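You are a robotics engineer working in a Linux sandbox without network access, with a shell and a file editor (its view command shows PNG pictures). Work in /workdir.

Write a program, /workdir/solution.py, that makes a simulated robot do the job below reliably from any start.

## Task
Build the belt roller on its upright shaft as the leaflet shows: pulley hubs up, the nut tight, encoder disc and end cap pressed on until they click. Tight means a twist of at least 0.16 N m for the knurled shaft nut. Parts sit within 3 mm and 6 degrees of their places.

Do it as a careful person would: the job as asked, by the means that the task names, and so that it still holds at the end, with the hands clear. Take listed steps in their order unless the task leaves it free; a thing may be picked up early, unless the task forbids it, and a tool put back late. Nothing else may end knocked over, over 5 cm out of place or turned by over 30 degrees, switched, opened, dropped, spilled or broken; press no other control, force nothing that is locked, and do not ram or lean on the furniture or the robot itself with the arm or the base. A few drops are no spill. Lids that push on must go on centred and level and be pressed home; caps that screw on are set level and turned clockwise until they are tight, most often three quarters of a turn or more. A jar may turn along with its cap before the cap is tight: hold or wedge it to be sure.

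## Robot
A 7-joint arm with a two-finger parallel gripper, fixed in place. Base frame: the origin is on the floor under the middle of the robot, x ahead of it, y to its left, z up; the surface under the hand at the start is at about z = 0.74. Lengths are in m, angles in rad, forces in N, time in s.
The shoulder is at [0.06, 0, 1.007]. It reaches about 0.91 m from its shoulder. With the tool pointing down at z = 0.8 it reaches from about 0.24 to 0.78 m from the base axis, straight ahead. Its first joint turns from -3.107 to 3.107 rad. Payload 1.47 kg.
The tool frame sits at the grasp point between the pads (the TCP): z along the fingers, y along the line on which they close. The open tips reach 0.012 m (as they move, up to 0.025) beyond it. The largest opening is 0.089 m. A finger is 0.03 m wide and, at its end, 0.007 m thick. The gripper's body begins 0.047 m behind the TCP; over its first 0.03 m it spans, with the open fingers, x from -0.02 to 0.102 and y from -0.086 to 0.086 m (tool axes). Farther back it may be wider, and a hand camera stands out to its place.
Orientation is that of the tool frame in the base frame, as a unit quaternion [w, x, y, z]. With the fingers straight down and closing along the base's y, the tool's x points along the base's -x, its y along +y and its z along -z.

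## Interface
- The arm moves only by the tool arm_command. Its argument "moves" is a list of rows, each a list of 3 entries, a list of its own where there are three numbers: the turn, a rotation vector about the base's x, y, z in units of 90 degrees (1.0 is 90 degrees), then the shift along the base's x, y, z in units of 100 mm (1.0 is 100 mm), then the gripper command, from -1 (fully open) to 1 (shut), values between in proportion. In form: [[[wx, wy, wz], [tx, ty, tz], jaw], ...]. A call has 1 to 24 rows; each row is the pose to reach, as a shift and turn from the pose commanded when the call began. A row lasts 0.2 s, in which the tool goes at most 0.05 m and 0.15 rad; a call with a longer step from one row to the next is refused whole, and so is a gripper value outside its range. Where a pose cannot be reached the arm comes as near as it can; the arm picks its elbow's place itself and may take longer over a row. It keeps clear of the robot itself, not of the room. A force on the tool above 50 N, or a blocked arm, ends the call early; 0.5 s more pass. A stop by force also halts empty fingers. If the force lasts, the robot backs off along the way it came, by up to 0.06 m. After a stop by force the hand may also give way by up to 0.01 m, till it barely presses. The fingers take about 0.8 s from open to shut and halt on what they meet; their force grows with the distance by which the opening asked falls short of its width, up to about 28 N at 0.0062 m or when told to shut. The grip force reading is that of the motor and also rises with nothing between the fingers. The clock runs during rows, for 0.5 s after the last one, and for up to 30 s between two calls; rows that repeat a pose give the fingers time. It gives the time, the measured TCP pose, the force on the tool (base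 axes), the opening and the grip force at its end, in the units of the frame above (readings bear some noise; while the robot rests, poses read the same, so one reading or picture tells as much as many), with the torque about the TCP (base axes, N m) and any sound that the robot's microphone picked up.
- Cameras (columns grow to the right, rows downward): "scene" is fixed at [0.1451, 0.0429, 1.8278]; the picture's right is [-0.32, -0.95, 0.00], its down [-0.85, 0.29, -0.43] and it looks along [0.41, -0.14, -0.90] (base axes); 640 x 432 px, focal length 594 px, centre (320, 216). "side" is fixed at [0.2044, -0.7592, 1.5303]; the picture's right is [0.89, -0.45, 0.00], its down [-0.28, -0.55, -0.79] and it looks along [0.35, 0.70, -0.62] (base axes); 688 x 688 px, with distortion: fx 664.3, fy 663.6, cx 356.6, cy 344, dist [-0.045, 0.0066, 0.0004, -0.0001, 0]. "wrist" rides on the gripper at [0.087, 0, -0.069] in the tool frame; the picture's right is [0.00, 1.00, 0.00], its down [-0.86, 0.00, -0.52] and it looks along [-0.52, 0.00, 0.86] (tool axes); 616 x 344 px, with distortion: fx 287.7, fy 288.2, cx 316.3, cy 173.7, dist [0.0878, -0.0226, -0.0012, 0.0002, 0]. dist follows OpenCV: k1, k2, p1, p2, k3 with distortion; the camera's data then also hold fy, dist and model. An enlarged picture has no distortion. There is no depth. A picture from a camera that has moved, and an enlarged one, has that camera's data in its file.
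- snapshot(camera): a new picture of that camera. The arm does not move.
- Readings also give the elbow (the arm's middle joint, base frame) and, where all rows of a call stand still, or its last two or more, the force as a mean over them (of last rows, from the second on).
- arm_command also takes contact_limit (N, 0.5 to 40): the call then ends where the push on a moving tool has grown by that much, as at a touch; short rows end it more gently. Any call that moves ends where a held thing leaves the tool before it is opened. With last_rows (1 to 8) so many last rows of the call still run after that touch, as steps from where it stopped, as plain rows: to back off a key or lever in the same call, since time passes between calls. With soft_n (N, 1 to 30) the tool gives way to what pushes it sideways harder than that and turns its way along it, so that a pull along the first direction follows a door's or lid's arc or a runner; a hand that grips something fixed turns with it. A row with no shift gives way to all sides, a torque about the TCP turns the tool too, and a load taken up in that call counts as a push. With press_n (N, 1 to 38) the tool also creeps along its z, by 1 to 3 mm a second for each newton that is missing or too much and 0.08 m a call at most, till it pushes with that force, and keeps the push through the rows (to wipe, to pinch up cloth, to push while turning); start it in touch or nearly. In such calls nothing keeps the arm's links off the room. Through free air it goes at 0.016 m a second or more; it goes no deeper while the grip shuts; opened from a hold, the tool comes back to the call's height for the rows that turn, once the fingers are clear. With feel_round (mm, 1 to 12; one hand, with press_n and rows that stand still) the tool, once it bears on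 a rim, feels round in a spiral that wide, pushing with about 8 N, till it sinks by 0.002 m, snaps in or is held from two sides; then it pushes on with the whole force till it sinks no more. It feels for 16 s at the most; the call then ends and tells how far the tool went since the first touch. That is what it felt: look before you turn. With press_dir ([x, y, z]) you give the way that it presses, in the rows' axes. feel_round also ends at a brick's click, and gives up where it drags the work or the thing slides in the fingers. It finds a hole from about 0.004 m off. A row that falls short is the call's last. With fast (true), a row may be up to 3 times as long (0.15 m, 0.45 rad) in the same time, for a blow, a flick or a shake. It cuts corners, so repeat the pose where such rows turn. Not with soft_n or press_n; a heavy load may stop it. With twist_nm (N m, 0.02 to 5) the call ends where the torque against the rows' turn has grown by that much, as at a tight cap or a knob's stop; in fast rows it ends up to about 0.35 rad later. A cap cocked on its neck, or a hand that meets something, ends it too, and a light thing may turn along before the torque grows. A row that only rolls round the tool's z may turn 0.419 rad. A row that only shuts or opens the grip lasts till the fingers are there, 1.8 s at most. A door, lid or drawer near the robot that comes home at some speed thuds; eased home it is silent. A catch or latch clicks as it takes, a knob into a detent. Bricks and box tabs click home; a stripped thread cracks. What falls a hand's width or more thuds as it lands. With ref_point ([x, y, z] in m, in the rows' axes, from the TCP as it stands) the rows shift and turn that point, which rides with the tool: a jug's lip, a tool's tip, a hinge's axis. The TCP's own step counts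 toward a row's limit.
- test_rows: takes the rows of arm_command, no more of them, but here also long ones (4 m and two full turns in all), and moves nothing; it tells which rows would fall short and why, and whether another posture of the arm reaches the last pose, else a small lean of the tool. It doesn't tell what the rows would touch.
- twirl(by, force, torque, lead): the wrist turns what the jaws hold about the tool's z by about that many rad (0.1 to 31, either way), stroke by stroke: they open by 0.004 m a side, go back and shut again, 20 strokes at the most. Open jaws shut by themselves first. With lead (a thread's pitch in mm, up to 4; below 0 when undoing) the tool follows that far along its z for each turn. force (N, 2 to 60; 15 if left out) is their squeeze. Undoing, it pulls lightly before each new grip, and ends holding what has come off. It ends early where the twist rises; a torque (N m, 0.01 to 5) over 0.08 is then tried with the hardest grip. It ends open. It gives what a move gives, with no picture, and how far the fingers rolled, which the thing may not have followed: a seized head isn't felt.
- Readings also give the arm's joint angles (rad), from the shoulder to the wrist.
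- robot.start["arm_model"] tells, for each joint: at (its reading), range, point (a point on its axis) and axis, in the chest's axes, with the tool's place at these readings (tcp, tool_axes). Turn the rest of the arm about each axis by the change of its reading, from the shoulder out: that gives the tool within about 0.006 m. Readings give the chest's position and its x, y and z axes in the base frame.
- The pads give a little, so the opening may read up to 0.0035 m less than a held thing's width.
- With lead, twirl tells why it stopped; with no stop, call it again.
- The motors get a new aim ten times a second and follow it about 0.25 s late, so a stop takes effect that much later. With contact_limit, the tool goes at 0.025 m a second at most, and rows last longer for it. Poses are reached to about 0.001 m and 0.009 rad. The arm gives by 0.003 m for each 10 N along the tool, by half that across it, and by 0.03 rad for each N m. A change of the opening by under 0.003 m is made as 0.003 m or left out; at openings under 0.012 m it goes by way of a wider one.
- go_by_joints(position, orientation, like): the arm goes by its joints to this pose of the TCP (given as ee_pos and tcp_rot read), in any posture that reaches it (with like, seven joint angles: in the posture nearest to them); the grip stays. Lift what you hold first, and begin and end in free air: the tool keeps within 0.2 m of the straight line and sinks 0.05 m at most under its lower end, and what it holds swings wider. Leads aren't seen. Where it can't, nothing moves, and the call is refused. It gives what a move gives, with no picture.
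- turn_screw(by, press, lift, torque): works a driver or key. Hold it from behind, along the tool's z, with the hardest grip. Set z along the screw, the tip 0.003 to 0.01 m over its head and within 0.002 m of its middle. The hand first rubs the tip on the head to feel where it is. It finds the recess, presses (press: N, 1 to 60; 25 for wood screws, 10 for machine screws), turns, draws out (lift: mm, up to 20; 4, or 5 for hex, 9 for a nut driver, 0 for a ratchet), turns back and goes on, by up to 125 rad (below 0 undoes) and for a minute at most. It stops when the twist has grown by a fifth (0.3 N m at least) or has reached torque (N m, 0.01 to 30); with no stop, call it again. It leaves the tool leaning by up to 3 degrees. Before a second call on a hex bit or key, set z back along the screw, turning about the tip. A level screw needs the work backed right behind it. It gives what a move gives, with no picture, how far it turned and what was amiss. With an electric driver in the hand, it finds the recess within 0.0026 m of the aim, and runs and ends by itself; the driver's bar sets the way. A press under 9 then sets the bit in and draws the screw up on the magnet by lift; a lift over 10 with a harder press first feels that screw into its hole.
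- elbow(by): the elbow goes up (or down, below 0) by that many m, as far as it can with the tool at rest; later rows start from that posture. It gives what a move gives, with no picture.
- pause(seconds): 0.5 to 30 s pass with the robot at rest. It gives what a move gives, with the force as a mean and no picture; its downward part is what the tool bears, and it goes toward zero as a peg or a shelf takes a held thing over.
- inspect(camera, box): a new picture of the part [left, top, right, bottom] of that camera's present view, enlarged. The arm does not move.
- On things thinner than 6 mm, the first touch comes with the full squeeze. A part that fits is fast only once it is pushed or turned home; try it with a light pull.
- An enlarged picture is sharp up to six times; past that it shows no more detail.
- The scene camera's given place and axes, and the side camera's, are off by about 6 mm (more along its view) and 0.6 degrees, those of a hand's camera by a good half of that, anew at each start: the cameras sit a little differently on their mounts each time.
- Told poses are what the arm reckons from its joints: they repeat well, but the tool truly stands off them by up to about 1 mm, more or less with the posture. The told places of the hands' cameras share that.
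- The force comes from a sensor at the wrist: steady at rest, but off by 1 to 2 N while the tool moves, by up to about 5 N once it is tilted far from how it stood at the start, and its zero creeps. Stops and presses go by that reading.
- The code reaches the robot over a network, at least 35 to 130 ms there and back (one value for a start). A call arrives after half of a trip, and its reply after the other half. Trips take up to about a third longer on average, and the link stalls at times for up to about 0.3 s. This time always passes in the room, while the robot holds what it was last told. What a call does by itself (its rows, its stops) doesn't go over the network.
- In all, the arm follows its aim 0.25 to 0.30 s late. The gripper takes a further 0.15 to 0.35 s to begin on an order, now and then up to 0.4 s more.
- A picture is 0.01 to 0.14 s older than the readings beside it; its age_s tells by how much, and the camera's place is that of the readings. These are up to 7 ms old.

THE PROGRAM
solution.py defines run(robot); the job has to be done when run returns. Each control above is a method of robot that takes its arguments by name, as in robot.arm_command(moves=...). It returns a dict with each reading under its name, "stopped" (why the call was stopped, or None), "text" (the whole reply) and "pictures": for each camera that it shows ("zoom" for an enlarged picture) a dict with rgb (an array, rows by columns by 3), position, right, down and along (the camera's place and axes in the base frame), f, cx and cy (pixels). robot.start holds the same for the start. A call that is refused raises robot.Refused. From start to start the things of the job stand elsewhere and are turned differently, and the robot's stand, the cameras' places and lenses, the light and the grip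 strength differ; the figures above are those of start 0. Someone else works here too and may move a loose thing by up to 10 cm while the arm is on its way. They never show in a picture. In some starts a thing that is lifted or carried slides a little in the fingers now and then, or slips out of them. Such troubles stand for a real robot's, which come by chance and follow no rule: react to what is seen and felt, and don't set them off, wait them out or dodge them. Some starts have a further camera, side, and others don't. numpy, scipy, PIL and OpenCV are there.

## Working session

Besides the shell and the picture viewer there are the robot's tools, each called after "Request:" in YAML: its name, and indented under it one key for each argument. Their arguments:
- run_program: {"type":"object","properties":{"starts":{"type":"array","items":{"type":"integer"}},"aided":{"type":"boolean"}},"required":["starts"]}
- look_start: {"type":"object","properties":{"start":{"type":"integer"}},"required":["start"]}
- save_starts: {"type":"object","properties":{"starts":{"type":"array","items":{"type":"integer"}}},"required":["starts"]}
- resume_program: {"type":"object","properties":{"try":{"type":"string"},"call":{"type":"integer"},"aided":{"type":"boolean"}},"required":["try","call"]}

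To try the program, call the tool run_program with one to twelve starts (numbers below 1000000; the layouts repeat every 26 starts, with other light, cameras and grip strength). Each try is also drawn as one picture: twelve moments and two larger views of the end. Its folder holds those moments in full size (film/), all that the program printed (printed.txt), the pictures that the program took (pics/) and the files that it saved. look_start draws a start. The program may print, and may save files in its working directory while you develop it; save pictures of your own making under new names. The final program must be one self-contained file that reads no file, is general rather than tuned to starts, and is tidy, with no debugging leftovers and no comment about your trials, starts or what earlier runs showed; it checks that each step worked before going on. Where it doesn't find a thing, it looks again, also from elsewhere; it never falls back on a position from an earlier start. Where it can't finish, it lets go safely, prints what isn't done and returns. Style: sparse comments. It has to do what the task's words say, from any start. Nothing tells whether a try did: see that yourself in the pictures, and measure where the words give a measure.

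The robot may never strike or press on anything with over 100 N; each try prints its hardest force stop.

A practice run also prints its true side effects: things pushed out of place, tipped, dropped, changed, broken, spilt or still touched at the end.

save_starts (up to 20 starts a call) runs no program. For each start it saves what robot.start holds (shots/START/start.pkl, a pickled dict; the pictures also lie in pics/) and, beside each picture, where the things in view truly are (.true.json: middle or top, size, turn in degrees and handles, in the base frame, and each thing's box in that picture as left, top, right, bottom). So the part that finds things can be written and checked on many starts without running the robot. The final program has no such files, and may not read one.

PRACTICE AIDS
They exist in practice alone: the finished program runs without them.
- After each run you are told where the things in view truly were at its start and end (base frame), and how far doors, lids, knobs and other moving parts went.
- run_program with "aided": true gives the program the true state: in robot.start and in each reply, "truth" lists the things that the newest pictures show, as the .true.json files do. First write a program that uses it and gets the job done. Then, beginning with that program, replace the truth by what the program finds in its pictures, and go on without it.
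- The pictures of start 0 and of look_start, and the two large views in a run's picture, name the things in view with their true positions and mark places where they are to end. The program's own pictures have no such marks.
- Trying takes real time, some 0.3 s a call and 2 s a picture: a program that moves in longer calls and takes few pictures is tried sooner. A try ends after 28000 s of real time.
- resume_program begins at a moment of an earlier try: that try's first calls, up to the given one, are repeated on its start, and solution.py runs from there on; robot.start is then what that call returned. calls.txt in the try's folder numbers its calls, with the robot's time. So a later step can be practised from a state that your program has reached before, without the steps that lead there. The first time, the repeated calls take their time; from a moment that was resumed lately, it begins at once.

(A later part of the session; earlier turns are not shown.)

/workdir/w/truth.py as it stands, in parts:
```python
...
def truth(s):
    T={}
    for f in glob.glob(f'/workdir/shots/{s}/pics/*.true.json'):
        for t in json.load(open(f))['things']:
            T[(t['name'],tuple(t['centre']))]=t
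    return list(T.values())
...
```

```bash
cd /workdir && cat src/e_bench.py src/f_plan.py
```

```text
MAP_CORNER = np.array([0.1, -0.8])
MAP_SIZE = (1000, 1600)
TALL = 0.275


def cells(points):
    """Row and column in a map of the bench, a millimetre each."""
    return np.clip(np.round((points[..., :2] - MAP_CORNER) / MM), 0, np.array(MAP_SIZE) - 1).astype(np.int32)


def map_points(window, height):
    rows, columns = np.mgrid[window]
    return np.dstack([MAP_CORNER[0] + rows * MM, MAP_CORNER[1] + columns * MM, np.full(rows.shape, height)])


def paint(image, points, margin, value):
    hull = cv2.convexHull(cells(points)[:, ::-1].copy())
    cv2.fillConvexPoly(image, hull, value)
    cv2.polylines(image, [np.vstack([hull, hull[:1]])], True, value, max(2 * round(margin / MM), 1))
    return image


def peaks(response, least, apart):
    """Cells of the highest responses, strongest first."""
    response = response.copy()
    while response.max() > least:
        row, column = np.unravel_index(response.argmax(), response.shape)
        yield np.array([row, column])
        cv2.circle(response, (int(column), int(row)), apart, 0, -1)


def ring_response(field, radius):
    rows, columns = np.mgrid[-24:25, -24:25]
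    weight = np.exp(-(np.hypot(rows, columns) - radius) ** 2)
    angle = 2 * np.arctan2(rows, columns)
    return sum(cv2.filter2D(field[..., k], -1, (wave * weight / weight.sum()).astype(np.float32))
               for k, wave in enumerate((np.cos(angle), np.sin(angle))))


class Bench:
    """What is known of the bench and of the things on it."""

    def __init__(self):
        self.level = 0.74
        self.plate = self.tip = self.mat = self.room = self.to_wall = None
        self.boards, self.parts, self.stack = [], [], []

    def seat(self):
        return self.level + SHAFT_SEAT + sum(kind.height for kind in self.stack)

    def rest_for(self, kind):
        """The height at which the next part comes to rest, before it is screwed or pressed home."""
        return self.seat() + {NUT: 0.0105, DISC: 0.0035, CAP: 0.0025}.get(kind, 0)

    def free_spot(self, without=None):
        points = map_points(np.s_[280:480:5, 0:1600:5], self.level)
        room = np.minimum(self.room[280:480:5, ::5], self.to_wall[280:480:5, ::5] - 0.1)
        for part in self.parts:
            if part is not without:
                room = np.minimum(room, np.linalg.norm(points - part.p, axis=-1) - part.kind.radius)
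        worth = np.minimum(room, 0.06) - 0.05 * np.linalg.norm(points - [0.5, self.tip[1], self.level], axis=-1)
        return points[np.unravel_index(worth.argmax(), worth.shape)]

    def shaft_solids(self):
        top = self.level + SHAFT_SEAT
        yield from ((self.tip[2], 0.004), (self.tip[2] - 0.023, 0.006), (top, 0.01))
        for kind in self.stack:
            yield from ((top + kind.height / 2 + high, radius) for radius, _, high in kind.bands)
            top += kind.height

    def solids(self, without=None):
        """Outlines, each with a radius to add all round. They count as solid down to the bench."""
        for fixture in [self.plate] + self.boards:
            yield from ((fixture.placed(outline), radius) for outline, radius in fixture.kind.solids)
        yield from ((np.r_[self.tip[:2], top][None], radius) for top, radius in self.shaft_solids())
        yield from ((part.placed(part.kind.shape.rings[0]), 0.0) for part in self.parts if part is not without)

    def heights(self, margin, without=None):
        image = np.full(MAP_SIZE, self.level, np.float32)
        for points, radius in sorted(self.solids(without), key=lambda solid: solid[0][:, 2].max()):
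            paint(image, points, radius + margin, points[:, 2].max())
        image[self.to_wall <= margin] = self.level + TALL
        return image

    def from_above(self, view, height):
        """The view laid onto the map: its window there, the picture and which cells it shows."""
        rows, columns = view.rgb.shape[:2]
        reach = cells(np.array([view.on_plane((u, v), height) for u in (0, columns) for v in (0, rows)]))
        window = tuple(slice(low, high + 1) for low, high in zip(reach.min(0), reach.max(0)))
        points = map_points(window, height)
        return window, sample(view.rgb, view.project(points)), view.shows(points, 2)

    def is_bare(self, rgb):
        return np.linalg.norm(tint(rgb) - self.mat, axis=-1) < 0.11

    def find_fixtures(self, views):
        self.mat = np.median([tint(view.rgb)[::4, ::4] for view in views], axis=(0, 1, 2))
        bare = np.zeros(MAP_SIZE, bool)
        for view in views:
            window, rgb, shown = self.from_above(view, self.level + 0.004)
            bare[window] |= shown & self.is_bare(rgb)
        self.boards = list(self.find_slabs(~bare, BOARDS, views))
        self.plate = self.plate or next(self.find_slabs(~bare, [PLATE], views), None)
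        if self.plate is None:
            raise Trouble("the shaft's base is not in sight")
        if self.tip is None:
            self.tip = self.plate.p + UP * SHAFT_LENGTH
        wall = (~bare).astype(np.uint8)
        first = cells(np.array([0.36, 0]))[0]
        for fixture in [self.plate] + self.boards:
            paint(wall, fixture.placed(fixture.kind.solids[0][0]), 0.008, 0)
        wall[:first] = cv2.morphologyEx(wall, cv2.MORPH_OPEN, np.ones((51, 51)))[first + 26]
        wall = cv2.morphologyEx(wall, cv2.MORPH_OPEN, np.ones((51, 51)))
        self.room = cv2.distanceTransform(bare.astype(np.uint8), cv2.DIST_L2, 5) * MM
        self.to_wall = cv2.distanceTransform(1 - wall, cv2.DIST_L2, 5) * MM

    def find_slabs(self, covered, kinds, views):
        step, half = 4, kinds[0].half
        coarse = covered[::step, ::step].astype(np.float32)
        offsets = np.dstack(np.mgrid[-36:37, -36:37]) * step * MM
        yaws, responses = np.radians(np.arange(-90, 90, 3)), []
        for yaw in yaws:
            out = (np.abs(offsets @ turn(UP * yaw)[:2, :2]) - half).max(-1)
            body, rim, round_it = out < 0, np.abs(out + 0.006) < 0.006, np.abs(out - 0.008) < 0.006
            kernel = (body / body.sum() + rim / rim.sum()) / 2 - round_it / round_it.sum()
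            responses.append(cv2.filter2D(coarse, -1, kernel.astype(np.float32)))
        best, turned = np.max(responses, axis=0), np.argmax(responses, axis=0)
        freedom = leeway(0.006 * np.eye(3)[:2], [0.04 * UP])
        for cell in itertools.islice(peaks(best, 0.73, 30), len(kinds)):
            p = np.r_[MAP_CORNER + cell * step * MM, self.level]
            yield max((Thing(kind, *fit(kind.shape, p, turn(UP * (yaws[turned[tuple(cell)]] + flip)), views,
                                        freedom, [5, 3, 2, 1, 1, 0])) for kind in kinds for flip in (0, np.pi)),
                      key=lambda thing: thing.score + 0.03 * thing.rot[0, 0])

    def colours(self, rgb):
        red, blue = np.moveaxis(tint(rgb) - self.mat - [0.23, 0.09], -1, 0)
        return {"red": (red > 0.22) & (blue > -0.25), "blue": blue > 0.3, "yellow": blue < -0.45}

    def behind_shaft(self, view, points):
        """Which points the shaft, or what is on it, hides in this view."""
        hidden = np.zeros(points.shape[:-1], bool)
        rays = (view.origin - points)[..., :2] / (view.origin - points)[..., 2:]
        aside = self.tip[:2] - points[..., :2]
        nearest = np.sum(aside * rays, -1) / (np.sum(rays * rays, -1) + 1e-9)
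        for top, radius in self.shaft_solids():
            rise = np.clip(nearest, 0, top - points[..., 2])
            hidden |= np.linalg.norm(aside - rays * rise[..., None], axis=-1) < radius + 0.002
        return hidden

    def spots(self, view):
        """Places in a view where a part may be, with the colour seen there."""
        window, rgb, shown = self.from_above(view, self.level + 0.011)
        points = map_points(window, self.level + 0.011)
        fixed, label, studs = (np.zeros(MAP_SIZE, np.uint8) for _ in range(3))
        for fixture in [self.plate] + self.boards:
            paint(fixed, fixture.placed(fixture.kind.solids[0][0]), 0.004, 1)
            for outline, radius in fixture.kind.solids[1:]:
                paint(studs, fixture.placed(outline), radius, 1)
        for board in self.boards:
            paint(label, board.placed(board.kind.label), 0.002, 1)
        usable = shown & (self.to_wall[window] > 0.008) & (studs[window] == 0) & ~self.behind_shaft(view, points)
        masks, grey = self.colours(rgb), cv2.cvtColor(rgb, cv2.COLOR_RGB2GRAY)
        masks["yellow"] &= label[window] == 0
        masks["plain"] = (~self.is_bare(rgb) & (fixed[window] == 0)) | (grey < 0.5 * cv2.medianBlur(grey, 61))
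        responses = [(colour, cv2.GaussianBlur((mask & usable).astype(np.float32), (0, 0), 9), 0.08)
                     for colour, mask in masks.items()]
        field = edge_field(rgb)
        responses += [("plain", (ring_response(field, outer) + ring_response(field, inner)) * usable, 0.5)
                      for outer, inner in ((17, 10.5), (9.5, 6.5), (20, 8))]
        for colour, response, least in responses:
            highest = response == cv2.dilate(response, np.ones((9, 9)))
            for row, column in itertools.islice(peaks(response * highest, least, 12), 30):
                if view.shows(points[row, column], 12) and points[row, column, 0] < 0.93:
                    yield colour, points[row, column]

    def views_of(self, point, views):
        clear = [view for view in views if view.shows(point, 0.012 * view.scale(point))
                 and not self.behind_shaft(view, point)]
        return sorted(clear, key=lambda view: -view.scale(point))[:3]

    def colour_at(self, point, radius, view):
        offsets = np.dstack(np.mgrid[-14:15, -14:15]) / 14
        masks = self.colours(sample(view.rgb, view.project(point + radius * offsets @ view.pose()[1][:2])))
        shares = {colour: mask[np.linalg.norm(offsets, axis=-1) < 1].mean() for colour, mask in masks.items()}
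        return max(shares, key=shares.get) if max(shares.values()) > 0.2 else "plain"

    def support(self, point):
        for fixture in [self.plate] + self.boards:
            if np.all(np.abs((point - fixture.p) @ fixture.rot)[:2] < fixture.kind.half):
                return self.level + fixture.kind.top
        return self.level


JAW_GAP = 0.0045
PAD_HALF = 0.0155
QUIET_FALL = 0.07
LEANS = np.radians([-165, -150, -135, -125, -105, -90, -75, -55, -35, -20, -10, 0, 10, 20, 30, 38, 45, 53, 60, 75,
                    90, 105, 125, 135, 150, 165, 180])


def box(xs, ys, zs, spacing):
    """Points on the faces of a box given in mm."""
    steps = [np.linspace(a, b, int(np.ceil(abs(b - a) / spacing)) + 1) for a, b in (xs, ys, zs)]
    grid = np.stack(np.meshgrid(*steps, indexing="ij"), -1)
    inner = np.zeros(grid.shape[:3], bool)
    inner[1:-1, 1:-1, 1:-1] = True
    return grid[~inner] * MM


def mirrored(points):
    return np.vstack([points, points * [1, -1, 1]])


BODY = np.vstack([
    box((-20, 28), (-52, 52), (-72, -47), 9), box((-37, 37), (-52, 52), (-150, -80), 11),
    box((-56, -37), (-16, 16), (-120, -83), 9), box((-10, 10), (-62, -42), (-172, -155), 10),
    box((-12.5, 12.5), (-12.5, 12.5), (-12.5, 12.5), 7) @ turn([0, -0.545, 0]).T + [0.093, 0, -0.083],
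    box((0, 58), (-5, 5), (-5, 5), 8) @ turn([0, -0.6, 0]).T + [0.037, 0, -0.123]])
FLANGE = np.outer(np.arange(-0.29, -0.15, 0.02), UP)


def finger(narrow, wide):
    """One finger's pad, back and knuckle, over the range of openings."""
    tip, inner, outer = max(tip_reach(narrow), tip_reach(wide)) / MM, narrow / MM / 2, wide / MM / 2
    knuckle = [box((-14, 14), (outer + 10 + out, outer + 10 + out), (tip - 44 - 0.7 * out,) * 2, 7)
               for out in range(0, 40, 7)]
    return (box((-15.5, 15.5), (inner, outer + 7), (tip - 40, tip), 6.3),
            box((-9, 9), (outer + 7, outer + 13), (tip - 50, tip - 9), 7), np.vstack(knuckle))


def hand(narrow, wide):
    """The hand as groups of points, each with the room it needs beside and below it."""
    pad, back, knuckle = finger(narrow, wide)
    return [(mirrored(np.vstack([pad, back])), 0.002, 0.0007),
            (np.vstack([mirrored(knuckle), BODY]), 0.006, 0.006), (FLANGE, 0.05, 0.045)]


@dataclass
class Grip:
    p: np.ndarray
    rot: np.ndarray
    width: float
    held: Thing
    direct: bool


def pad_places(lean, kind, band):
    """Where a part's middle may lie between the pads, with its axis at this lean, and what each place costs."""
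    radius, low, high = band
    tip, up = tip_reach(2 * radius), np.array([np.sin(lean), -np.cos(lean)])
    middles = np.dstack(np.meshgrid(np.arange(-13, 14) * 0.0015, tip + np.arange(-20, 8) * 0.0007)).reshape(-1, 2)
    touch = middles[:, None] + np.linspace(low - high, high - low, 41)[:, None] / 2 * up
    overlap = (high - low) * np.min([np.mean((np.abs(touch[..., 0] + dx) < PAD_HALF) & (touch[..., 1] + dz < tip), 1)
                                     for dx, dz in ((0.001, 0), (-0.001, 0), (0, 0.0005))], axis=0)
    places = middles - up * (low + high) / 2
    keep = overlap > min(0.003, 0.8 * (high - low))
    if radius < kind.radius:
        pad_corners = np.array([[x, z] for x in (-PAD_HALF, PAD_HALF) for z in (tip, tip - 0.04)])
        keep &= (pad_corners @ up).min() - places @ up > low + 0.0006
    costs = 700 * np.maximum(0.0065 - overlap, 0) + 10 * np.abs(middles[:, 0]) + 40 * (tip - middles[:, 1])
    order = np.flatnonzero(keep)[np.argsort(costs[keep])]
    return np.insert(places[order], 1, 0, axis=1), costs[order]


class Planner:
    """Plans against a height map of the bench, so that whatever is clear stays clear on the way straight up."""

    def __init__(self, bench, model, without=None):
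        self.bench, self.model, self.without = bench, model, without
        self.maps = {}

    def heights(self, points, margin):
        if margin not in self.maps:
            self.maps[margin] = self.bench.heights(margin, self.without)
        at = cells(points)
        return self.maps[margin][at[..., 0], at[..., 1]]

    def lift(self, groups, p, rot, extra=0.0):
        """How far the tool has to rise from each of these poses to be clear."""
        needs = []
        for points, margin, headroom in groups:
            points = p[..., None, :] + points @ np.swapaxes(rot, -1, -2)
            needs.append((self.heights(points, margin + extra) + headroom - points[..., 2]).max(-1))
        return np.max(needs, axis=0)

    def posture(self, p, rot, seed=None):
        """Joint angles that reach the pose with wrist and forearm clear, or None."""
        q = self.model.solve(p, rot, seed)
        if q is None:
            return None
        _, _, joints, axes = self.model.forward(q)
        links = np.vstack([np.linspace(joints[5], joints[3], 10) + side * axes[5] for side in (-0.05, 0, 0.05)])
        return q if np.all(self.heights(links, 0.05) + 0.045 < links[:, 2]) else None

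    def crossing(self, start, goal, groups):
        """Poses for going up, across and down from one pose to another."""
        spin = turn_between(start[1], goal[1])
        travel = np.linalg.norm((goal[0] - start[0])[:2]) + 0.15 * np.linalg.norm(spin)
        shares = np.linspace(0, 1, int(travel / 0.008) + 2)
        places, rots = start[0] + np.outer(shares, goal[0] - start[0]), turn(np.outer(shares, spin)) @ start[1]
        lifts = self.lift(groups, places, rots)
        between = np.minimum(shares, 1 - shares) * travel > 0.03
        if between.any():
            lifts[between] = self.lift(groups, places[between], rots[between], 0.008)
        lowest = self.lift([(groups[0][0], 0.002, 0.0)], places * [0, 0, 1] + [0.3, 0, 0], rots)
        height = np.max(places[:, 2] + np.maximum(lifts + 0.012, lowest + 0.04))
        return [(np.r_[p[:2], max(p[2], height)], rot) for p, rot in (start, goal)] + [goal]

    def can_follow(self, q, start, poses):
        for (a, a_rot), (b, b_rot) in zip([start] + poses, poses):
            spin = turn_between(a_rot, b_rot)
            count = int(np.ceil(np.linalg.norm(b - a) / 0.04 + np.linalg.norm(spin) / 0.25))
            for share in np.arange(1, count + 1) / max(count, 1):
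                before, q = q, self.posture(a + share * (b - a), turn(share * spin) @ a_rot, q)
                if q is None or np.abs(q - before).max() > 0.9:
                    return None
        return q

    def route(self, q, start, goal, groups, carrying):
        """Poses that lead to the goal, and the posture there. What is carried is kept low."""
        level, tip = self.bench.level, self.bench.tip
        direct = self.crossing(start, goal, groups)
        end = None if carrying and direct[0][0][2] > level + 0.12 else self.can_follow(q, start, direct)
        if end is not None:
            return direct, end
        spots = [goal[0] + radius * heading(a) for radius in (0.07, 0.12) for a in np.arange(12) * np.pi / 6]
        spots += [np.array([x, tip[1] + y, 0]) for x in (0.42, 0.53) for y in (-0.3, -0.15, 0, 0.15, 0.3)]
        spots += [start[0] + 0.08 * heading(a) for a in np.arange(6) * np.pi / 3]
        options = [direct]
        for spot in spots:
            ahead = np.arctan2(*start[1][1::-1, 1]) + np.pi / 2
            square = turn(UP * (self.model.azimuth(spot) - ahead)) @ start[1]
            for rot in (goal[1], start[1], square):
                via = (np.r_[spot[:2], level if carrying else min(start[0][2], goal[0][2])], rot)
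                first, second = self.crossing(start, via, groups)[:2], self.crossing(via, goal, groups)
                options.append(first + second)

        def cost(poses):
            places = np.array([start[0]] + [p for p, _ in poses])
            steps, above = np.diff(places, axis=0), (places[1:, 2] + places[:-1, 2]) / 2 - level
            spins = sum(np.linalg.norm(turn_between(a[1], b[1])) * (1 + 8 * carrying * (b[0][2] - level))
                        for a, b in zip([start] + poses, poses))
            return np.linalg.norm(steps, axis=1) @ (1 + 20 * carrying * above) + 0.08 * spins

        for poses in sorted(options, key=cost):
            end = self.can_follow(q, start, poses)
            if end is not None:
                return poses, end
        raise Trouble("no way leads there")

    def threadings(self, held, width):
        """Ways to bring a held part down the shaft, best first: cost, tool rotation, the part's lowest height."""
        tip, half = self.bench.tip, held.kind.height / 2
        seat = np.r_[tip[:2], self.bench.rest_for(held.kind) + half]
        upright = frame_on(held.axis).T
        ahead = self.model.azimuth(tip) - np.arctan2(*upright[1::-1, 1]) - np.pi / 2
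        yaws = np.radians(np.arange(-150, 151, 15))
        rots = turn(np.outer(ahead + yaws, UP)) @ upright
        lifts = np.maximum(self.lift(hand(width, width + 2 * JAW_GAP), seat - rots @ held.p, rots), 0)
        lean = np.arccos(-held.axis[2])
        costs = (np.where(lifts > QUIET_FALL, 3 + 50 * (lifts - QUIET_FALL), 0) + 5 * lifts + 1.2 * lean ** 2
                 + 0.4 * np.abs(np.abs(yaws) - min(2 * lean, 1.0)))
        for k in np.argsort(costs):
            low = seat + UP * lifts[k]
            if lifts[k] < 0.003 or low[2] + half < tip[2] - 0.03:
                q = self.posture(tip + UP * (half + 0.025) - rots[k] @ held.p, rots[k])
                if q is not None and self.posture(low - rots[k] @ held.p, rots[k], q) is not None:
                    yield costs[k], rots[k], low[2]

    def settings(self, held, width):
        """Ways to set a held part down on free bench, upright or else on its side: cost, TCP, tool rotation."""
        spot, groups = self.bench.free_spot(self.without), hand(width, width + 2 * JAW_GAP)
        upright = frame_on(held.axis).T
        for cost, base in [(0, upright)] + [(6, turn(upright[:, 1] * a) @ upright) for a in (-np.pi / 2, np.pi / 2)]:
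            ahead = self.model.azimuth(spot) - np.arctan2(*base[1::-1, 1]) - np.pi / 2
            for yaw in np.radians([0, 45, -45, 90, -90, 135, -135]):
                rot = turn(UP * (ahead + yaw)) @ base
                p = spot - rot @ held.p * [1, 1, 0] - UP * (held.placed(held.kind.shape.rings[0]) @ rot[2]).min()
                lift = max(self.lift(groups, p, rot), 0)
                if lift < 0.002 and self.posture(p, rot) is not None:
                    yield cost, p + UP * lift, rot

    def grips(self, part):
        """Grips on a part, best first. A direct one goes on to the shaft, any other to the bench first."""
        kind, queue, count = part.kind, [], itertools.count()
        places = functools.cache(lambda lean, band: pad_places(lean, kind, kind.bands[band]))

        def held_at(place, lean):
            return Thing(kind, place, turn([0, np.pi - lean, 0]))

        @functools.cache
        def onward(lean, band, index):
            held, width = held_at(places(lean, band)[0][index], lean), 2 * kind.bands[band][0]
            ways = [(cost, True) for cost, *_ in itertools.islice(self.threadings(held, width), 1)]
            if not ways or ways[0][0] > 7:
                ways += [(cost + 7, False) for cost, *_ in itertools.islice(self.settings(held, width), 1)]
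            return min(ways, default=(np.inf, False))

        for axis in [part.axis, -part.axis][:1 + kind.two_faced]:
            level = unit(np.cross(UP, axis)) if abs(axis[2]) < 0.999 else unit(np.cross(heading(0), axis))
            for around, lean in itertools.product(np.radians(np.arange(0, 360, 15)), LEANS):
                y = turn(axis * around) @ level
                z = turn(y * -lean) @ -axis
                rot = np.c_[np.cross(y, z), y, z]
                if z[2] < -0.45 and abs(y[2]) < 0.65:
                    aside = np.angle(np.exp(1j * (np.arctan2(y[1], y[0]) + np.pi / 2 - self.model.azimuth(part.p))))
                    cost = 0.25 * aside ** 2 + 2 * abs(y[2]) + 0.5 * (1 + z[2])
                    for band in range(len(kind.bands)):
                        if len(places(lean, band)[1]):
                            least = places(lean, band)[1][0] + 2 * (len(kind.bands) - 1 - band)
                            queue.append((cost + least + onward(lean, band, 0)[0], next(count), (rot, lean, band)))
        heapq.heapify(queue)
        while queue and queue[0][0] < np.inf:
            cost, _, entry = heapq.heappop(queue)
            if isinstance(entry, Grip):
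                yield entry
                continue
            rot, lean, band = entry
            (offsets, costs), width = places(lean, band), 2 * kind.bands[band][0]
            groups, spots = hand(width, width + 2 * JAW_GAP), part.p - offsets @ rot.T
            clear = np.flatnonzero(self.lift(groups[:1], spots, rot) <= 0)[:12]
            clear = clear[self.lift(groups[1:], spots[clear], rot) <= 0] if len(clear) else clear
            if len(clear):
                cramped = self.lift(groups, spots[clear], rot, 0.003) > 0
                k = clear[np.argmin(costs[clear] + 1.5 * cramped)]
                q = self.posture(spots[k], rot)
                if q is not None and self.posture(spots[k] + 0.045 * UP, rot, q) is not None:
                    further, direct = onward(lean, band, k)
                    cost += np.min(costs[clear] + 1.5 * cramped) - costs[0] + further - onward(lean, band, 0)[0]
                    grip = Grip(spots[k], rot, width, held_at(offsets[k], lean), direct)
                    heapq.heappush(queue, (cost, next(count), grip))
```

```bash
cd /workdir && cat w/dev.py w/t10.py w/t11.py w/truth.py w/e13.py w/e11.py w/e12.py; ls runs; cat shots/0/pics/*.true.json | head -c 5000
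```

```text
import pickle,glob,json,time,sys
sys.path.insert(0,'/workdir/w')
for f in sorted(glob.glob('/workdir/src/[a-y]_*.py')): exec(compile(open(f).read(),f,'exec'))
from truth import truth
np.set_printoptions(precision=4,suppress=True,linewidth=170)
class Cam0:
    def __init__(s,e=None): s.error=np.zeros(6) if e is None else np.array(e)
def draw(view,items,z=3,box=None,gamma=0.6):
    im=view.rgb; x0=y0=0
    if box is not None:
        x0,y0,x1,y1=[int(b) for b in box]
        im=cv2.getRectSubPix(im,(x1-x0,y1-y0),((x0+x1-1)/2,(y0+y1-1)/2))
    im=(255*(im/255.)**gamma).astype(np.uint8)
    im=cv2.resize(im,None,fx=z,fy=z,interpolation=cv2.INTER_CUBIC)
    for shape,p,rot in items:
        for u,v in edge_terms(shape,p,rot,view)[0]:
            cv2.circle(im,(int(((u-x0+0.5)*z-0.5)*16),int(((v-y0+0.5)*z-0.5)*16)),14,(255,0,255),-1,cv2.LINE_AA,4)
    return im
def crop(view,shape,p,rot,half=0.024,size=400):
    u,v=view.project(p); h=int(half*view.scale(p))+1
    im=draw(view,[(shape,p,rot)],size/(2*h),[int(u)-h,int(v)-h,int(u)+h,int(v)+h])
    return cv2.resize(im,(size,size))
def sheet(ims,cols,out='/workdir/w/a.png'):
    ims=list(ims)
    while len(ims)%cols: ims.append(np.zeros_like(ims[0]))
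    cv2.imwrite(out,np.vstack([np.hstack(ims[i:i+cols]) for i in range(0,len(ims),cols)])[...,::-1])
exec(open('w/dev.py').read())
NAMES={'ball bearing':BEARING,'short spacer':SHORT,'long spacer':LONG,'belt pulley':PULLEY,'knurled shaft nut':NUT,'encoder disc':DISC,'shaft end cap':CAP}
ims=[]
for s in (52,54,57,60,61,63,66,68,71,73,75,77):
    L=[View(p,Cam0()) for p in pickle.load(open(f'runs/021_start{s}/log.pkl','rb'))]
    for v in L: v.rgb=v.rgb[:-14]
    t0=time.time(); b=Bench(); b.find_fixtures(L); t1=time.time()
    S=[x for v in L for x in b.spots(v)]; t2=time.time()
    T=truth(s%26)
    miss=[(t['name'],t['tilt']) for t in T if not any(c==NAMES[t['name']].colour and np.linalg.norm(p[:2]-t['centre'][:2])<0.014 for _,c,p in S)]
    extra=[(c,p[:2].round(2).tolist(),round(float(w),2)) for w,c,p in S if min(np.linalg.norm(p[:2]-t['centre'][:2]) for t in T)>0.025]
    print(s,round(t1-t0,1),round(t2-t1,1),len(S),[round(float(f.score),2) for f in [b.plate]+b.boards],[BOARDS.index(f.kind) for f in b.boards],'miss',miss,'extra',len(extra))
    H=b.heights(0.002); im=np.clip((H-0.74)*4000+40,0,255).astype(np.uint8); im=np.dstack([im]*3)
    for w,c,p in S: cv2.circle(im,tuple(cells(p)[::-1].tolist()),5,{'red':(255,0,0),'blue':(0,80,255),'yellow':(255,255,0),'plain':(0,255,0)}[c],-1)
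    for t in T: cv2.circle(im,tuple(cells(np.array(t['centre']))[::-1].tolist()),17,(255,0,255),2)
    ims.append(cv2.resize(im[150:900,130:1470][::-1,::-1],None,fx=.47,fy=.47,interpolation=cv2.INTER_AREA))
sheet(ims,3)
exec(open('w/dev.py').read())
import sys
NAMES={'ball bearing':BEARING,'short spacer':SHORT,'long spacer':LONG,'belt pulley':PULLEY,'knurled shaft nut':NUT,'encoder disc':DISC,'shaft end cap':CAP}
model=Kinematics(pickle.load(open('shots/0/start.pkl','rb')))
for s in map(int,sys.argv[1:]):
    L=[View(p,Cam0()) for p in pickle.load(open(f'runs/021_start{s}/log.pkl','rb'))]
    for v in L: v.rgb=v.rgb[:-14]
    b=Bench(); b.find_fixtures(L)
    b.parts=[Thing(NAMES[t['name']],np.array(t['centre']),np.eye(3)) for t in truth(s%26) if t['tilt']==0]
    for t in b.parts: t.p[2]=b.support(t.p)+t.kind.height/2
    for kind in ORDER:
        for part in [t for t in b.parts if t.kind is kind][:1]:
            t0=time.time(); pl=Planner(b,model,part)
            g=next(pl.grips(part),None); t1=time.time()
            if g is None: print(s,kind.name,part.p,'NONE'); b.parts.remove(part); continue
            out=''
            if g.direct:
                c,rot,low=next(pl.threadings(g.held,g.width))
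                grp=hand(g.width,g.width)
                goal=(b.tip+UP*(kind.height/2+0.015)-rot@g.held.p,rot)
                try:
                    poses,q=pl.route(model.solve(g.p,g.rot),(g.p,g.rot),goal,grp,True); out=str([round(float(p[2]),2) for p,_ in poses])
                except Trouble: out='NO ROUTE'
                out+=f' yaw {np.degrees(np.arctan2(rot[1,1],rot[0,1]))+90:.0f} fall {1000*(low-kind.height/2-b.rest_for(kind)):.0f}'
            print(s,kind.name,part.p.round(3),f'lean {np.degrees(np.arctan2(g.held.axis[0],-g.held.axis[2])):.0f} yaw {np.degrees(np.arctan2(g.rot[1,1],g.rot[0,1]))+90:.0f} w {g.width*1000:.0f}',(g.held.p*1000).round(1),g.direct,out,f'{t1-t0:.1f}s {time.time()-t1:.1f}s')
            b.parts.remove(part)
        b.stack.append(kind)
import json,glob
def truth(s):
    T={}
    for f in glob.glob(f'/workdir/shots/{s}/pics/*.true.json'):
        for t in json.load(open(f))['things']:
            T[(t['name'],tuple(t['centre']))]=t
    return list(T.values())
if __name__=='__main__':
  for s in range(26):
    T=truth(s)
    print(s,len(T))
    for t in sorted(T,key=lambda t:t['name']):
        if s<2 or t['tilt']!=0 or t['foot_top_z'][0]!=0.74: print('   ',t['name'],t['centre'],t['size'],t['tilt'],t['foot_top_z'])
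  import numpy as np
  P=np.array([t['centre'] for s in range(26) for t in truth(s)])
  print(P.min(0),P.max(0),np.hypot(P[:,0],P[:,1]).max(),np.hypot(P[:,0],P[:,1]).min())
  for s in range(26):
    P=np.array([t['centre'] for t in truth(s)])[:,:2]
    D=np.linalg.norm(P[:,None]-P[None],axis=2)+np.eye(len(P))
    print(s,D.min().round(3),np.hypot(*P.T).max().round(3),end='; ')


import pickle
def run(robot):
    arm=Arm(robot); log=[]
    for i,(x,lean) in enumerate(((0.43,15),(0.60,22),(0.72,31))):
        for y in (0.39,0.13,-0.13,-0.39)[::1 if i%2==0 else -1]:
            p=np.array([x,y,1.04])
            rot=tool_axes(0,np.radians(lean))
            q=arm.model.solve(p,rot)
            if q is None: print('none',p); continue
            try: s=arm.swing(q)
            except robot.Refused as e: print(p,e); continue
            r=robot.inspect(camera='wrist',box=[107,0,525,233]); pic=r['pictures']['zoom']
            if s: print(s)
            log.append(pic)
    pickle.dump(log,open('log.pkl','wb'))


import pickle
def run(robot):
    arm=Arm(robot); cam=Camera(arm)
    shaft=np.array([0.6347,-0.0552,0.9647])
    def say(tag):
        r=arm.reply
        print(tag,arm.p.round(4),'F',arm.force.round(1),'M',np.round(r['moment'],3),'open',arm.opening,r['grasp_force'],r['stopped'],[l for l in r['text'].split('\n') if 'heard' in l])
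    def go(p,rot):
        q=arm.model.solve(np.array(p),rot)
        if q is None: print('NO IK',p); raise SystemExit
        if arm.swing(q): say('SWING')
        arm.move(np.array(p),rot)
    arm.width=0.044; arm.jaws(0); say('grip')
    for k in range(2):
        r0=arm.rot.copy(); arm.rows((0,0,0),(0,0,-0.3),twist_nm=0.2); say('twist'); print(turn_between(r0,arm.rot))
        arm.jaws(0.044); arm.jaws(0)
    arm.jaws(0.044)
    arm.move(np.r_[arm.p[:2],1.03])
    rot=tool_axes(0,0)
    for name,c,tipz in (('disc',(0.514,0.076,0.74),0.0038),('cap',(0.571,0.051,0.74),0.003)):
        c=np.array(c); p=c+UP*(tipz+0.0254)
        arm.jaws(0.028); go(np.r_[p[:2],1.03],rot); arm.move(p+UP*0.02,rot); arm.move(p,rot,contact_limit=5); say('down'); arm.jaws(0); say(name)
        held=c-arm.p
        cam.look(c,0.025)
        arm.move(np.r_[p[:2],1.03],rot); say('up')
        above=shaft+UP*0.005-held
        go(above+UP*0.02,rot); arm.move(above,rot); say('above'); cam.look(shaft,0.025)
        arm.move(above-UP*0.04,rot,contact_limit=4); say('touch'); print('bottom',(arm.p+held)[2])
        cam.look(shaft,0.025)
        for k in range(12):
            z=arm.p[2]
            arm.move(arm.p-UP*0.02,rot,contact_limit=4,step=0.002); say('push'); print('bottom',(arm.p+held)[2])
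            if arm.force[2]>36: break
        cam.look(shaft,0.025)
        arm.move(arm.p+UP*0.008,rot); say('relax')
        arm.jaws(0.028); arm.move(np.r_[arm.p[:2],1.03],rot); cam.look(shaft,0.025)


import pickle
def run(robot):
    arm=Arm(robot); cam=Camera(arm)
    shaft=np.array([0.6347,-0.0552,0.9647])
    def say(tag):
        r=arm.reply
        print(tag,arm.p.round(4),'F',arm.force.round(1),np.round(r['moment'],2),turn_between(rot,arm.rot).round(3),r['stopped'],[l for l in r['text'].split('\n') if 'heard' in l],r['t'])
    def go(p,rot):
        q=arm.model.solve(np.array(p),rot)
        if arm.swing(q): say('SWING')
        arm.move(np.array(p),rot)
    arm.width=0
    rot=tool_axes(0,0)
    for f in (10,20,25,30,34,38):
        arm.rows((0,0,0),dwell=8,press_n=f,soft_n=1); say('press %d'%f)
    arm.rows((0,0,0),dwell=8,press_n=1,soft_n=1); say('relax')
    arm.rows((0,0,0),dwell=8,press_n=1); say('relax')
    side=np.zeros(3)
    for k in range(16):
        arm.rows(np.r_[arm.force[:2]*0.0003,-0.002],dwell=2); say('push')
        if arm.force[2]>44: break
003_start0
004_start0
005_start0
006_start0
007_start0
008_start28
008_start34
008_start44
008_start45
009_start44
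010_start0
011_start0
012_start0
013_start0
014_start0
015_start0
016_start0
017_start0
018_start0
019_start0
020_start0
021_start52
021_start54
021_start57
021_start60
021_start61
021_start63
021_start66
021_start68
021_start71
021_start73
021_start75
021_start77
{"time_s": 0.0, "things": [{"name": "ball bearing", "centre": [0.472, -0.226, 0.744], "size": [0.028, 0.028, 0.008], "yaw": -63.0, "tilt": 0, "foot_top_z": [0.74, 0.748], "box": [393, 273, 408, 288]}, {"name": "short spacer", "centre": [0.518, 0.016, 0.745], "size": [0.019, 0.019, 0.01], "yaw": 128.0, "tilt": 0, "foot_top_z": [0.74, 0.75], "box": [268, 292, 278, 303]}, {"name": "belt pulley", "centre": [0.59, 0.228, 0.748], "size": [0.034, 0.034, 0.016], "yaw": 149.0, "tilt": 0, "foot_top_z": [0.74, 0.756], "box": [147, 289, 165, 306]}, {"name": "belt pulley", "centre": [0.446, -0.007, 0.748], "size": [0.034, 0.034, 0.016], "yaw": -28.0, "tilt": 0, "foot_top_z": [0.74, 0.756], "box": [287, 320, 305, 339]}, {"name": "belt pulley", "centre": [0.714, 0.053, 0.756], "size": [0.034, 0.034, 0.016], "yaw": 46.0, "tilt": 0, "foot_top_z": [0.748, 0.764], "box": [218, 205, 236, 222]}, {"name": "long spacer", "centre": [0.628, -0.422, 0.751], "size": [0.021, 0.021, 0.022], "yaw": 159.0, "tilt": 0, "foot_top_z": [0.74, 0.762], "box": [454, 176, 466, 190]}, {"name": "belt pulley", "centre": [0.564, 0.159, 0.748], "size": [0.034, 0.034, 0.016], "yaw": -158.0, "tilt": 0, "foot_top_z": [0.74, 0.756], "box": [184, 290, 203, 308]}, {"name": "belt pulley", "centre": [0.534, -0.124, 0.748], "size": [0.034, 0.034, 0.016], "yaw": 177.0, "tilt": 0, "foot_top_z": [0.74, 0.756], "box": [331, 259, 348, 277]}, {"name": "belt pulley", "centre": [0.397, 0.097, 0.748], "size": [0.034, 0.034, 0.016], "yaw": -39.0, "tilt": 0, "foot_top_z": [0.74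, 0.756], "box": [239, 363, 259, 383]}, {"name": "short spacer", "centre": [0.733, -0.019, 0.745], "size": [0.019, 0.019, 0.01], "yaw": 19.0, "tilt": 0, "foot_top_z": [0.74, 0.75], "box": [254, 192, 264, 203]}, {"name": "ball bearing", "centre": [0.426, -0.104, 0.744], "size": [0.028, 0.028, 0.008], "yaw": -44.0, "tilt": 0, "foot_top_z": [0.74, 0.748], "box": [341, 314, 356, 330]}, {"name": "knurled shaft nut", "centre": [0.723, -0.129, 0.746], "size": [0.03, 0.03, 0.013], "yaw": 4.0, "tilt": 0, "foot_top_z": [0.74, 0.753], "box": [304, 178, 319, 193]}, {"name": "encoder disc", "centre": [0.515, 0.075, 0.746], "size": [0.04, 0.04, 0.012], "yaw": -103.0, "tilt": 0, "foot_top_z": [0.74, 0.752], "box": [233, 299, 254, 320]}, {"name": "shaft end cap", "centre": [0.571, 0.051, 0.747], "size": [0.016, 0.016, 0.015], "yaw": -111.0, "tilt": 0, "foot_top_z": [0.74, 0.755], "box": [243, 273, 252, 283]}]}{"time_s": 0.0, "things": [{"name": "ball bearing", "centre": [0.472, -0.226, 0.744], "size": [0.028, 0.028, 0.008], "yaw": -63.0, "tilt": 0, "foot_top_z": [0.74, 0.748], "box": [350, 511, 369, 530]}, {"name": "short spacer", "centre": [0.518, 0.016, 0.745], "size": [0.019, 0.019, 0.01], "yaw": 128.0, "tilt": 0, "foot_top_z": [0.74, 0.75], "box": [314, 401, 326, 412]}, {"name": "belt pulley", "centre": [0.59, 0.228, 0.748], "size": [0.034, 0.034, 0.016], "yaw": 149.0, "tilt": 0, "foot_top_z": [0.74, 0.756], "box": [301, 322, 318, 336]}, {"name": "belt pulley", "centre": [0.446, -0.007, 0.748], "size": [0.034, 0.034, 0.016], "yaw": -28.0, "tilt": 0, "foot_top_z": [0.74, 0.756], "box": [275, 420, 296, 438]}, {"name": "belt pulley", "centre": [0.714, 0.053, 0.756], "size": [0.034, 0.034, 0.016], "yaw": 46.0, "tilt": 0, "foot_top_z": [0.748, 0.764], "box": [406, 350, 418, 366]}, {"name":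 "long spacer", "centre": [0.628, -0.422, 0.751], "size": [0.021, 0.021, 0.022], "yaw": 159.0, "tilt": 0, "foot_top_z": [0.74, 0.762], "box": [524, 570, 543, 593]}, {"name": "belt pulley", "centre": [0.564, 0.159, 0.748], "size": [0.034, 0.034, 0.016], "yaw": -158.0, "tilt": 0, "foot_top_z": [0.74, 0.756], "box": [302, 345, 320, 360]}, {"name": "belt pulley", "centre": [0.534, -0.124, 0.748], "size": [0.034, 0.034, 0.016], "yaw": 177.0, "tilt": 0, "foot_top_z": [0.74, 0.756], "box": [355, 449, 377, 468]}, {"name": "belt pulley", "centre": [0.397, 0.097, 0.748], "size": [0.034, 0.034, 0.016], "yaw": -39.0, "tilt": 0, "foot_top_z": [0.74, 0.756], "box": [227, 391, 248, 408]}, {"name": "short spacer", "centre": [0.733, -0.019, 0.745], "size": [0.019, 0.019, 0.01], "yaw": 19.0, "tilt": 0, "foot_top_z": [0.74, 0.75], "box": [432, 376, 443, 387]}, {"name": "ball bearing", "centre": [0.426, -0.104, 0.744], "size": [0.028, 0.028, 0.008], "yaw": -44.0, "tilt": 0, "foot_top_z": [0.74, 0.748], "box": [288, 465, 307, 482]}, {"name": "knurled shaft nut", "centre": [0.723, -0.129, 0.746], "size": [0.03, 0.03, 0.013], "yaw": 4.0, "tilt": 0, "foot_top_z": [0.74, 0.753], "box": [459, 412, 477, 428]}, {"name": "encoder disc", "centre": [0.515, 0.075, 0.746], "size": [0.04, 0.04, 0.012], "yaw": -103.0, "tilt": 0, "foot_top_z": [0.74, 0.752], "box": [294, 380, 316, 396]}, {"name": "shaft end cap", "centre": [0.571, 0.051, 0.747], "size": [0.016, 0.016, 0.015], "yaw": -111.0, "tilt": 0, "foot_top_z": [0.74, 0.755], "box": [335, 379, 344, 390]}]}{"time_s": 0.0, "things": [{"name": "ball bearing", "centre": [0.472, -0.226, 0.744], "size": [0.028, 0.028,
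```

View /workdir/start0/pics/000_side.png

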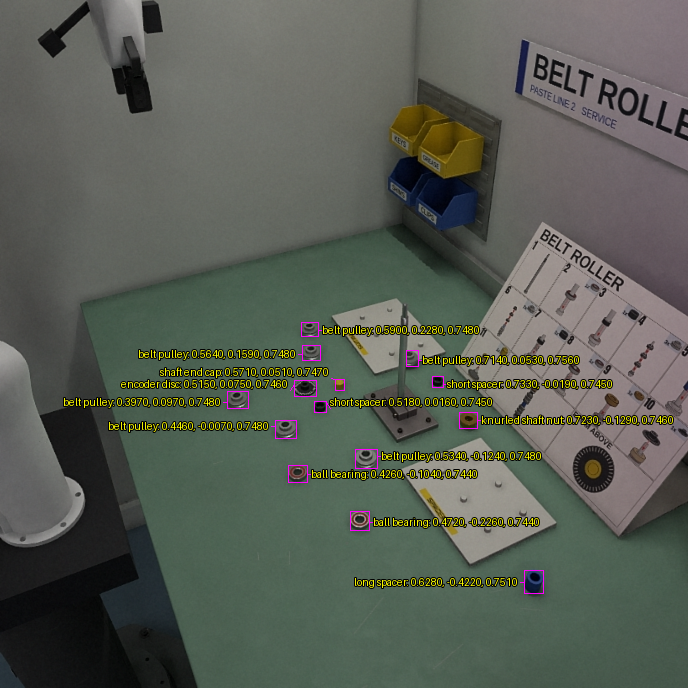

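```bash
cd /workdir && python - <<'E'
import sys; sys.path.insert(0,'w')
from truth import truth
for s in range(26):
    T=truth(s)
    print(s,len(T),[(t['name'].split()[-1]+('S' if t['name'].startswith('short') else 'L' if t['name'].startswith('long') else ''),t['centre'],t['tilt']) for t in T if t['tilt']!=0])
E
tail -n 30 runs/021_start52/printed.txt; ls runs/021_start52 runs/021_start52/pics | head -40
```

```text
0 14 []
1 14 []
2 14 [('spacerS', [0.606, 0.021, 0.749], 90), ('pulley', [0.648, 0.162, 0.755], 30)]
3 14 [('spacerS', [0.737, -0.283, 0.75], 39)]
4 14 [('spacerS', [0.516, -0.383, 0.749], 34)]
5 14 [('pulley', [0.559, 0.406, 0.755], 28)]
6 14 []
7 14 [('pulley', [0.564, 0.329, 0.754], 24)]
8 14 [('nut', [0.589, -0.056, 0.753], 49)]
9 14 [('pulley', [0.61, 0.134, 0.753], 19)]
10 14 [('pulley', [0.576, 0.372, 0.753], 18)]
11 14 [('spacerL', [0.55, -0.231, 0.751], 90), ('pulley', [0.686, 0.049, 0.754], 24)]
12 14 []
13 14 [('bearing', [0.682, 0.014, 0.75], 31)]
14 14 [('pulley', [0.572, 0.063, 0.754], 25)]
15 14 []
16 14 [('bearing', [0.689, 0.035, 0.749], 23)]
17 14 [('bearing', [0.636, -0.26, 0.749], 22)]
18 14 [('pulley', [0.729, 0.401, 0.753], 20), ('pulley', [0.653, 0.126, 0.755], 26)]
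19 14 [('spacerS', [0.671, 0.163, 0.75], 43), ('pulley', [0.616, 0.027, 0.755], 27), ('nut', [0.557, -0.104, 0.748], 14)]
20 14 []
21 14 []
22 14 [('pulley', [0.657, 0.154, 0.754], 24)]
23 14 [('spacerS', [0.569, -0.384, 0.749], 90)]
24 14 []
25 14 [('spacerS', [0.683, -0.072, 0.75], 41)]
runs/021_start52:
calls.txt
film
film.png
log.pkl
pics
printed.txt
solution.py

runs/021_start52/pics:
000_scene.json
000_scene.png
000_side.json
000_side.png
000_wrist.json
000_wrist.png
002_zoom.json
002_zoom.png
005_zoom.json
005_zoom.png
007_zoom.json
007_zoom.png
009_zoom.json
009_zoom.png
012_zoom.json
012_zoom.png
014_zoom.json
014_zoom.png
016_zoom.json
016_zoom.png
019_zoom.json
019_zoom.png
021_zoom.json
021_zoom.png
023_zoom.json
023_zoom.png
026_zoom.json
026_zoom.png
028_zoom.json
028_zoom.png
```

```bash
cd /workdir && sed -i 's/z = turn(y \* -lean) @ -axis/z = turn(y * lean) @ -axis/' src/f_plan.py && python w/t11.py 52 73
```

```text
52 bearing [ 0.472 -0.226  0.744] lean -35 yaw -30 w 28 [13.5  0.  23.2] True [0.85, 0.85, 0.98, 1.01, 1.01] yaw 55 fall 69 0.8s 1.1s
52 short spacer [0.518 0.016 0.745] lean -35 yaw 0 w 19 [12.   0.  23.3] True [0.98, 0.98, 1.0, 1.01, 1.01] yaw -65 fall 58 0.4s 0.8s
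52 pulley [0.59  0.228 0.748] lean 38 yaw 30 w 21 [-16.1   0.   27.3] True [0.81, 0.81, 0.99, 1.02, 1.02] yaw -65 fall 62 0.2s 1.1s
52 pulley [ 0.446 -0.007  0.748] lean -35 yaw 0 w 21 [15.9  0.  27.4] True [0.81, 0.81, 1.01, 1.02, 1.02] yaw 55 fall 27 0.2s 0.9s
52 pulley [0.714 0.053 0.756] lean 0 yaw 0 w 21 [ 0.   0.  27.5] True [0.81, 0.81, 1.0, 1.02, 1.02] yaw -5 fall 64 0.2s 0.6s
52 long spacer [ 0.628 -0.422  0.751] lean 0 yaw -30 w 21 [ 0.   0.  28.9] True [0.81, 0.81, 1.0, 1.02, 1.02] yaw -5 fall 44 0.2s 1.0s
52 pulley [0.564 0.159 0.748] lean 0 yaw 15 w 21 [ 0.   0.  27.5] True [0.81, 0.81, 1.0, 1.02, 1.02] yaw -5 fall 26 0.2s 0.8s
52 pulley [ 0.534 -0.124  0.748] lean 0 yaw -15 w 21 [ 0.   0.  27.5] True [0.9, 0.9, 0.94, 1.02, 1.02] yaw -5 fall 10 0.2s 0.6s
52 pulley [0.397 0.097 0.748] lean 0 yaw 15 w 21 [ 0.   0.  27.5] True [0.81, 0.81, 1.0, 1.02, 1.02] yaw -5 fall 0 0.2s 0.9s
52 short spacer [ 0.733 -0.019  0.745] lean 30 yaw -45 w 19 [-12.    0.   22.6] True [0.88, 0.88, 1.01, 1.01, 1.01] yaw -65 fall 0 0.6s 0.8s
52 bearing [ 0.426 -0.104  0.744] lean 0 yaw -15 w 28 [ 0.   0.  22.5] True [0.9, 0.9, 0.94, 1.01, 1.01] yaw -5 fall 0 0.6s 0.7s
52 nut [ 0.723 -0.129  0.746] lean 10 yaw 60 w 30 [ 3.   0.  23.7] True [0.87, 0.87, 1.0, 1.01, 1.01] yaw 10 fall 0 0.6s 0.8s
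52 encoder disc [0.515 0.075 0.746] lean 0 yaw 15 w 16 [ 0.   0.  23.2] True [0.81, 0.81, 1.0, 1.01, 1.01] yaw -5 fall 0 0.2s 0.7s
52 end cap [0.571 0.051 0.747] lean 0 yaw 0 w 16 [ 0.   0.  22.6] True [0.94, 0.94, 1.0, 1.01, 1.01] yaw -5 fall 0 0.1s 0.6s
73 bearing [ 0.62  -0.37   0.744] lean 45 yaw -30 w 28 [-13.5   0.   23.2] True [0.81, 0.81, 1.01, 1.01, 1.01] yaw -60 fall 57 0.9s 1.2s
73 short spacer [ 0.734 -0.053  0.745] lean 45 yaw 15 w 19 [-12.    0.   23.3] True [0.96, 0.96, 0.99, 1.01, 1.01] yaw -60 fall 48 0.4s 1.0s
73 pulley [0.528 0.317 0.748] lean -35 yaw 15 w 21 [15.9  0.  27.4] True [0.81, 0.81, 1.0, 1.02, 1.02] yaw 60 fall 39 0.2s 1.1s
73 pulley [0.646 0.383 0.748] lean 38 yaw 30 w 21 [-16.1   0.   27.3] True [0.81, 0.81, 0.99, 1.02, 1.02] yaw -60 fall 46 0.2s 1.2s
73 pulley [0.767 0.378 0.748] lean 38 yaw 30 w 21 [-16.1   0.   27.3] True [0.81, 0.81, 1.0, 1.02, 1.02] yaw -60 fall 30 0.3s 1.3s
73 long spacer [ 0.665 -0.011  0.761] NONE
73 pulley [0.522 0.082 0.748] lean 0 yaw 15 w 21 [ 0.   0.  27.5] True [0.81, 0.81, 1.0, 1.02, 1.02] yaw -0 fall 26 0.2s 0.6s
73 pulley [0.818 0.217 0.748] lean 20 yaw 15 w 21 [-13.5   0.   28. ] True [0.81, 0.81, 1.0, 1.02, 1.02] yaw -45 fall 8 0.2s 0.9s
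73 pulley [0.684 0.173 0.756] lean 0 yaw 15 w 21 [ 0.   0.  27.5] True [0.83, 0.83, 1.0, 1.02, 1.02] yaw -0 fall 0 0.2s 0.6s
73 short spacer [ 0.44  -0.015  0.745] lean 0 yaw 0 w 19 [ 0.   0.  22.6] True [0.9, 0.9, 0.95, 1.01, 1.01] yaw -0 fall 0 0.2s 0.6s
73 bearing [ 0.48  -0.253  0.744] lean 0 yaw -30 w 28 [ 0.   0.  22.5] True [0.81, 0.81, 1.0, 1.01, 1.01] yaw -0 fall 0 0.6s 0.8s
73 nut [0.734 0.023 0.746] lean 38 yaw -60 w 30 [-7.5  0.  24.4] True [0.81, 0.81, 1.01, 1.01, 1.01] yaw -60 fall 0 1.0s 0.6s
73 encoder disc [0.865 0.291 0.746] lean 38 yaw 15 w 16 [-14.3   0.   24.3] True [0.81, 0.81, 1.01, 1.01, 1.01] yaw -60 fall 0 0.3s 1.2s
73 end cap [0.51  0.021 0.747] lean 0 yaw 15 w 16 [ 0.   0.  22.6] True [0.92, 0.92, 0.99, 1.01, 1.01] yaw -0 fall 0 0.1s 0.6s
```

```bash
cd /workdir && python - <<'E'
import pickle,numpy as np
np.set_printoptions(precision=3,suppress=True,linewidth=170)
for s in range(0,26,3):
    d=pickle.load(open(f'shots/{s}/start.pkl','rb')); w=d['pictures']['wrist']
    print(s,w['rgb'].shape,round(w['f'],1),round(w['cx'],1),round(w['cy'],1),np.array(d['ee_pos']),np.array(d['tcp_rot']),np.array(d['joint angles']),np.array(d['chest position']))
print(d.keys()); print(d['arm_model']['range'])
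E
grep -h "heard" runs/0{18,19,20}_start0/printed.txt | grep -v "\[\]" | head; tail -n 12 runs/020_start0/calls.txt | cut -c1-250
```

```text
0 (344, 616, 3) 287.7 316.3 173.7 [0.351 0.265 1.23 ] [0. 0. 1. 0.] [ 0.726 -0.138  0.012  1.419  0.002  1.861 -2.403] [ 0.    -0.     1.007]
3 (344, 616, 3) 287.7 316.3 173.7 [0.29  0.225 1.222] [-0.001  0.     1.     0.   ] [ 0.778 -0.382 -0.003  1.667  0.     1.859 -2.367] [ 0.    -0.     1.007]
6 (344, 616, 3) 287.7 316.3 173.7 [0.413 0.238 1.201] [0. 0. 1. 0.] [ 0.599 -0.077 -0.003  1.445  0.     1.773 -2.546] [-0.     0.     1.007]
9 (344, 616, 3) 287.7 316.3 173.7 [ 0.368 -0.135  1.248] [0. 0. 1. 0.] [-0.689 -0.3    0.197  1.504  0.061  1.93   2.662] [0.    0.    1.007]
12 (344, 616, 3) 287.7 316.3 173.7 [ 0.361 -0.298  1.203] [0.001 0.    1.    0.   ] [ 0.003 -0.112 -0.709  1.445 -0.073  1.78   2.424] [ 0.    -0.     1.007]
15 (344, 616, 3) 287.7 316.3 173.7 [0.265 0.288 1.252] [ 0.     0.     1.    -0.001] [ 0.913 -0.223  0.031  1.428  0.005  1.939 -2.196] [-0.    -0.     1.007]
18 (344, 616, 3) 287.7 316.3 173.7 [0.443 0.053 1.223] [ 0.     0.001  1.    -0.001] [ 1.597 -0.469 -0.976  1.454 -0.414  1.936 -2.618] [-0.    -0.     1.007]
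21 (344, 616, 3) 287.7 316.3 173.7 [0.296 0.24  1.243] [0.001 0.    1.    0.001] [ 0.796 -0.304 -0.002  1.536 -0.002  1.908 -2.346] [0.    0.    1.007]
24 (344, 616, 3) 287.7 316.3 173.7 [0.297 0.119 1.238] [0. 0. 1. 0.] [ 1.127 -0.583 -0.342  1.709 -0.202  1.981 -2.386] [-0.    -0.     1.007]
dict_keys(['stopped', 'text', 't', 'ee_pos', 'tcp_rot', 'wrist_force', 'moment', 'opening', 'grasp_force', 'joint angles', 'elbow', 'chest position', 'chest axes', 'pictures', 'arm_model'])
[[-3.05433, 3.05433], [-2.02458, 2.05949], [-3.05433, 3.05433], [-0.05236, 3.15905], [-3.05433, 3.05433], [-1.65806, 3.10669], [-3.05433, 3.05433]]
press 25 [ 0.6354 -0.0552  0.9953] F [-9.3  0.  24. ] [0.11 0.22 0.03] open 0.0 None ['heard: snap'] 653.4
press 34 [ 0.6352 -0.0555  0.9943] F [-13.    0.3  33.2] [0.15 0.36 0.  ] open 0.0 None ['heard: snap'] 658.4
press 34 [ 0.6346 -0.0549  0.9716] F [-0.8 -0.7 32.8] [0.1  0.01 0.02] [ 0.    -0.02   0.006] None ['heard: snap'] 614.6
282 628.5 s arm_command
283 629.8 s arm_command
284 631.1 s arm_command
285 632.4 s arm_command
286 633.7 s arm_command
287 635.0 s arm_command
288 636.3 s arm_command
289 637.6 s arm_command
290 638.9 s arm_command
291 640.2 s arm_command
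292 641.5 s arm_command
293 642.7 s arm_command
```

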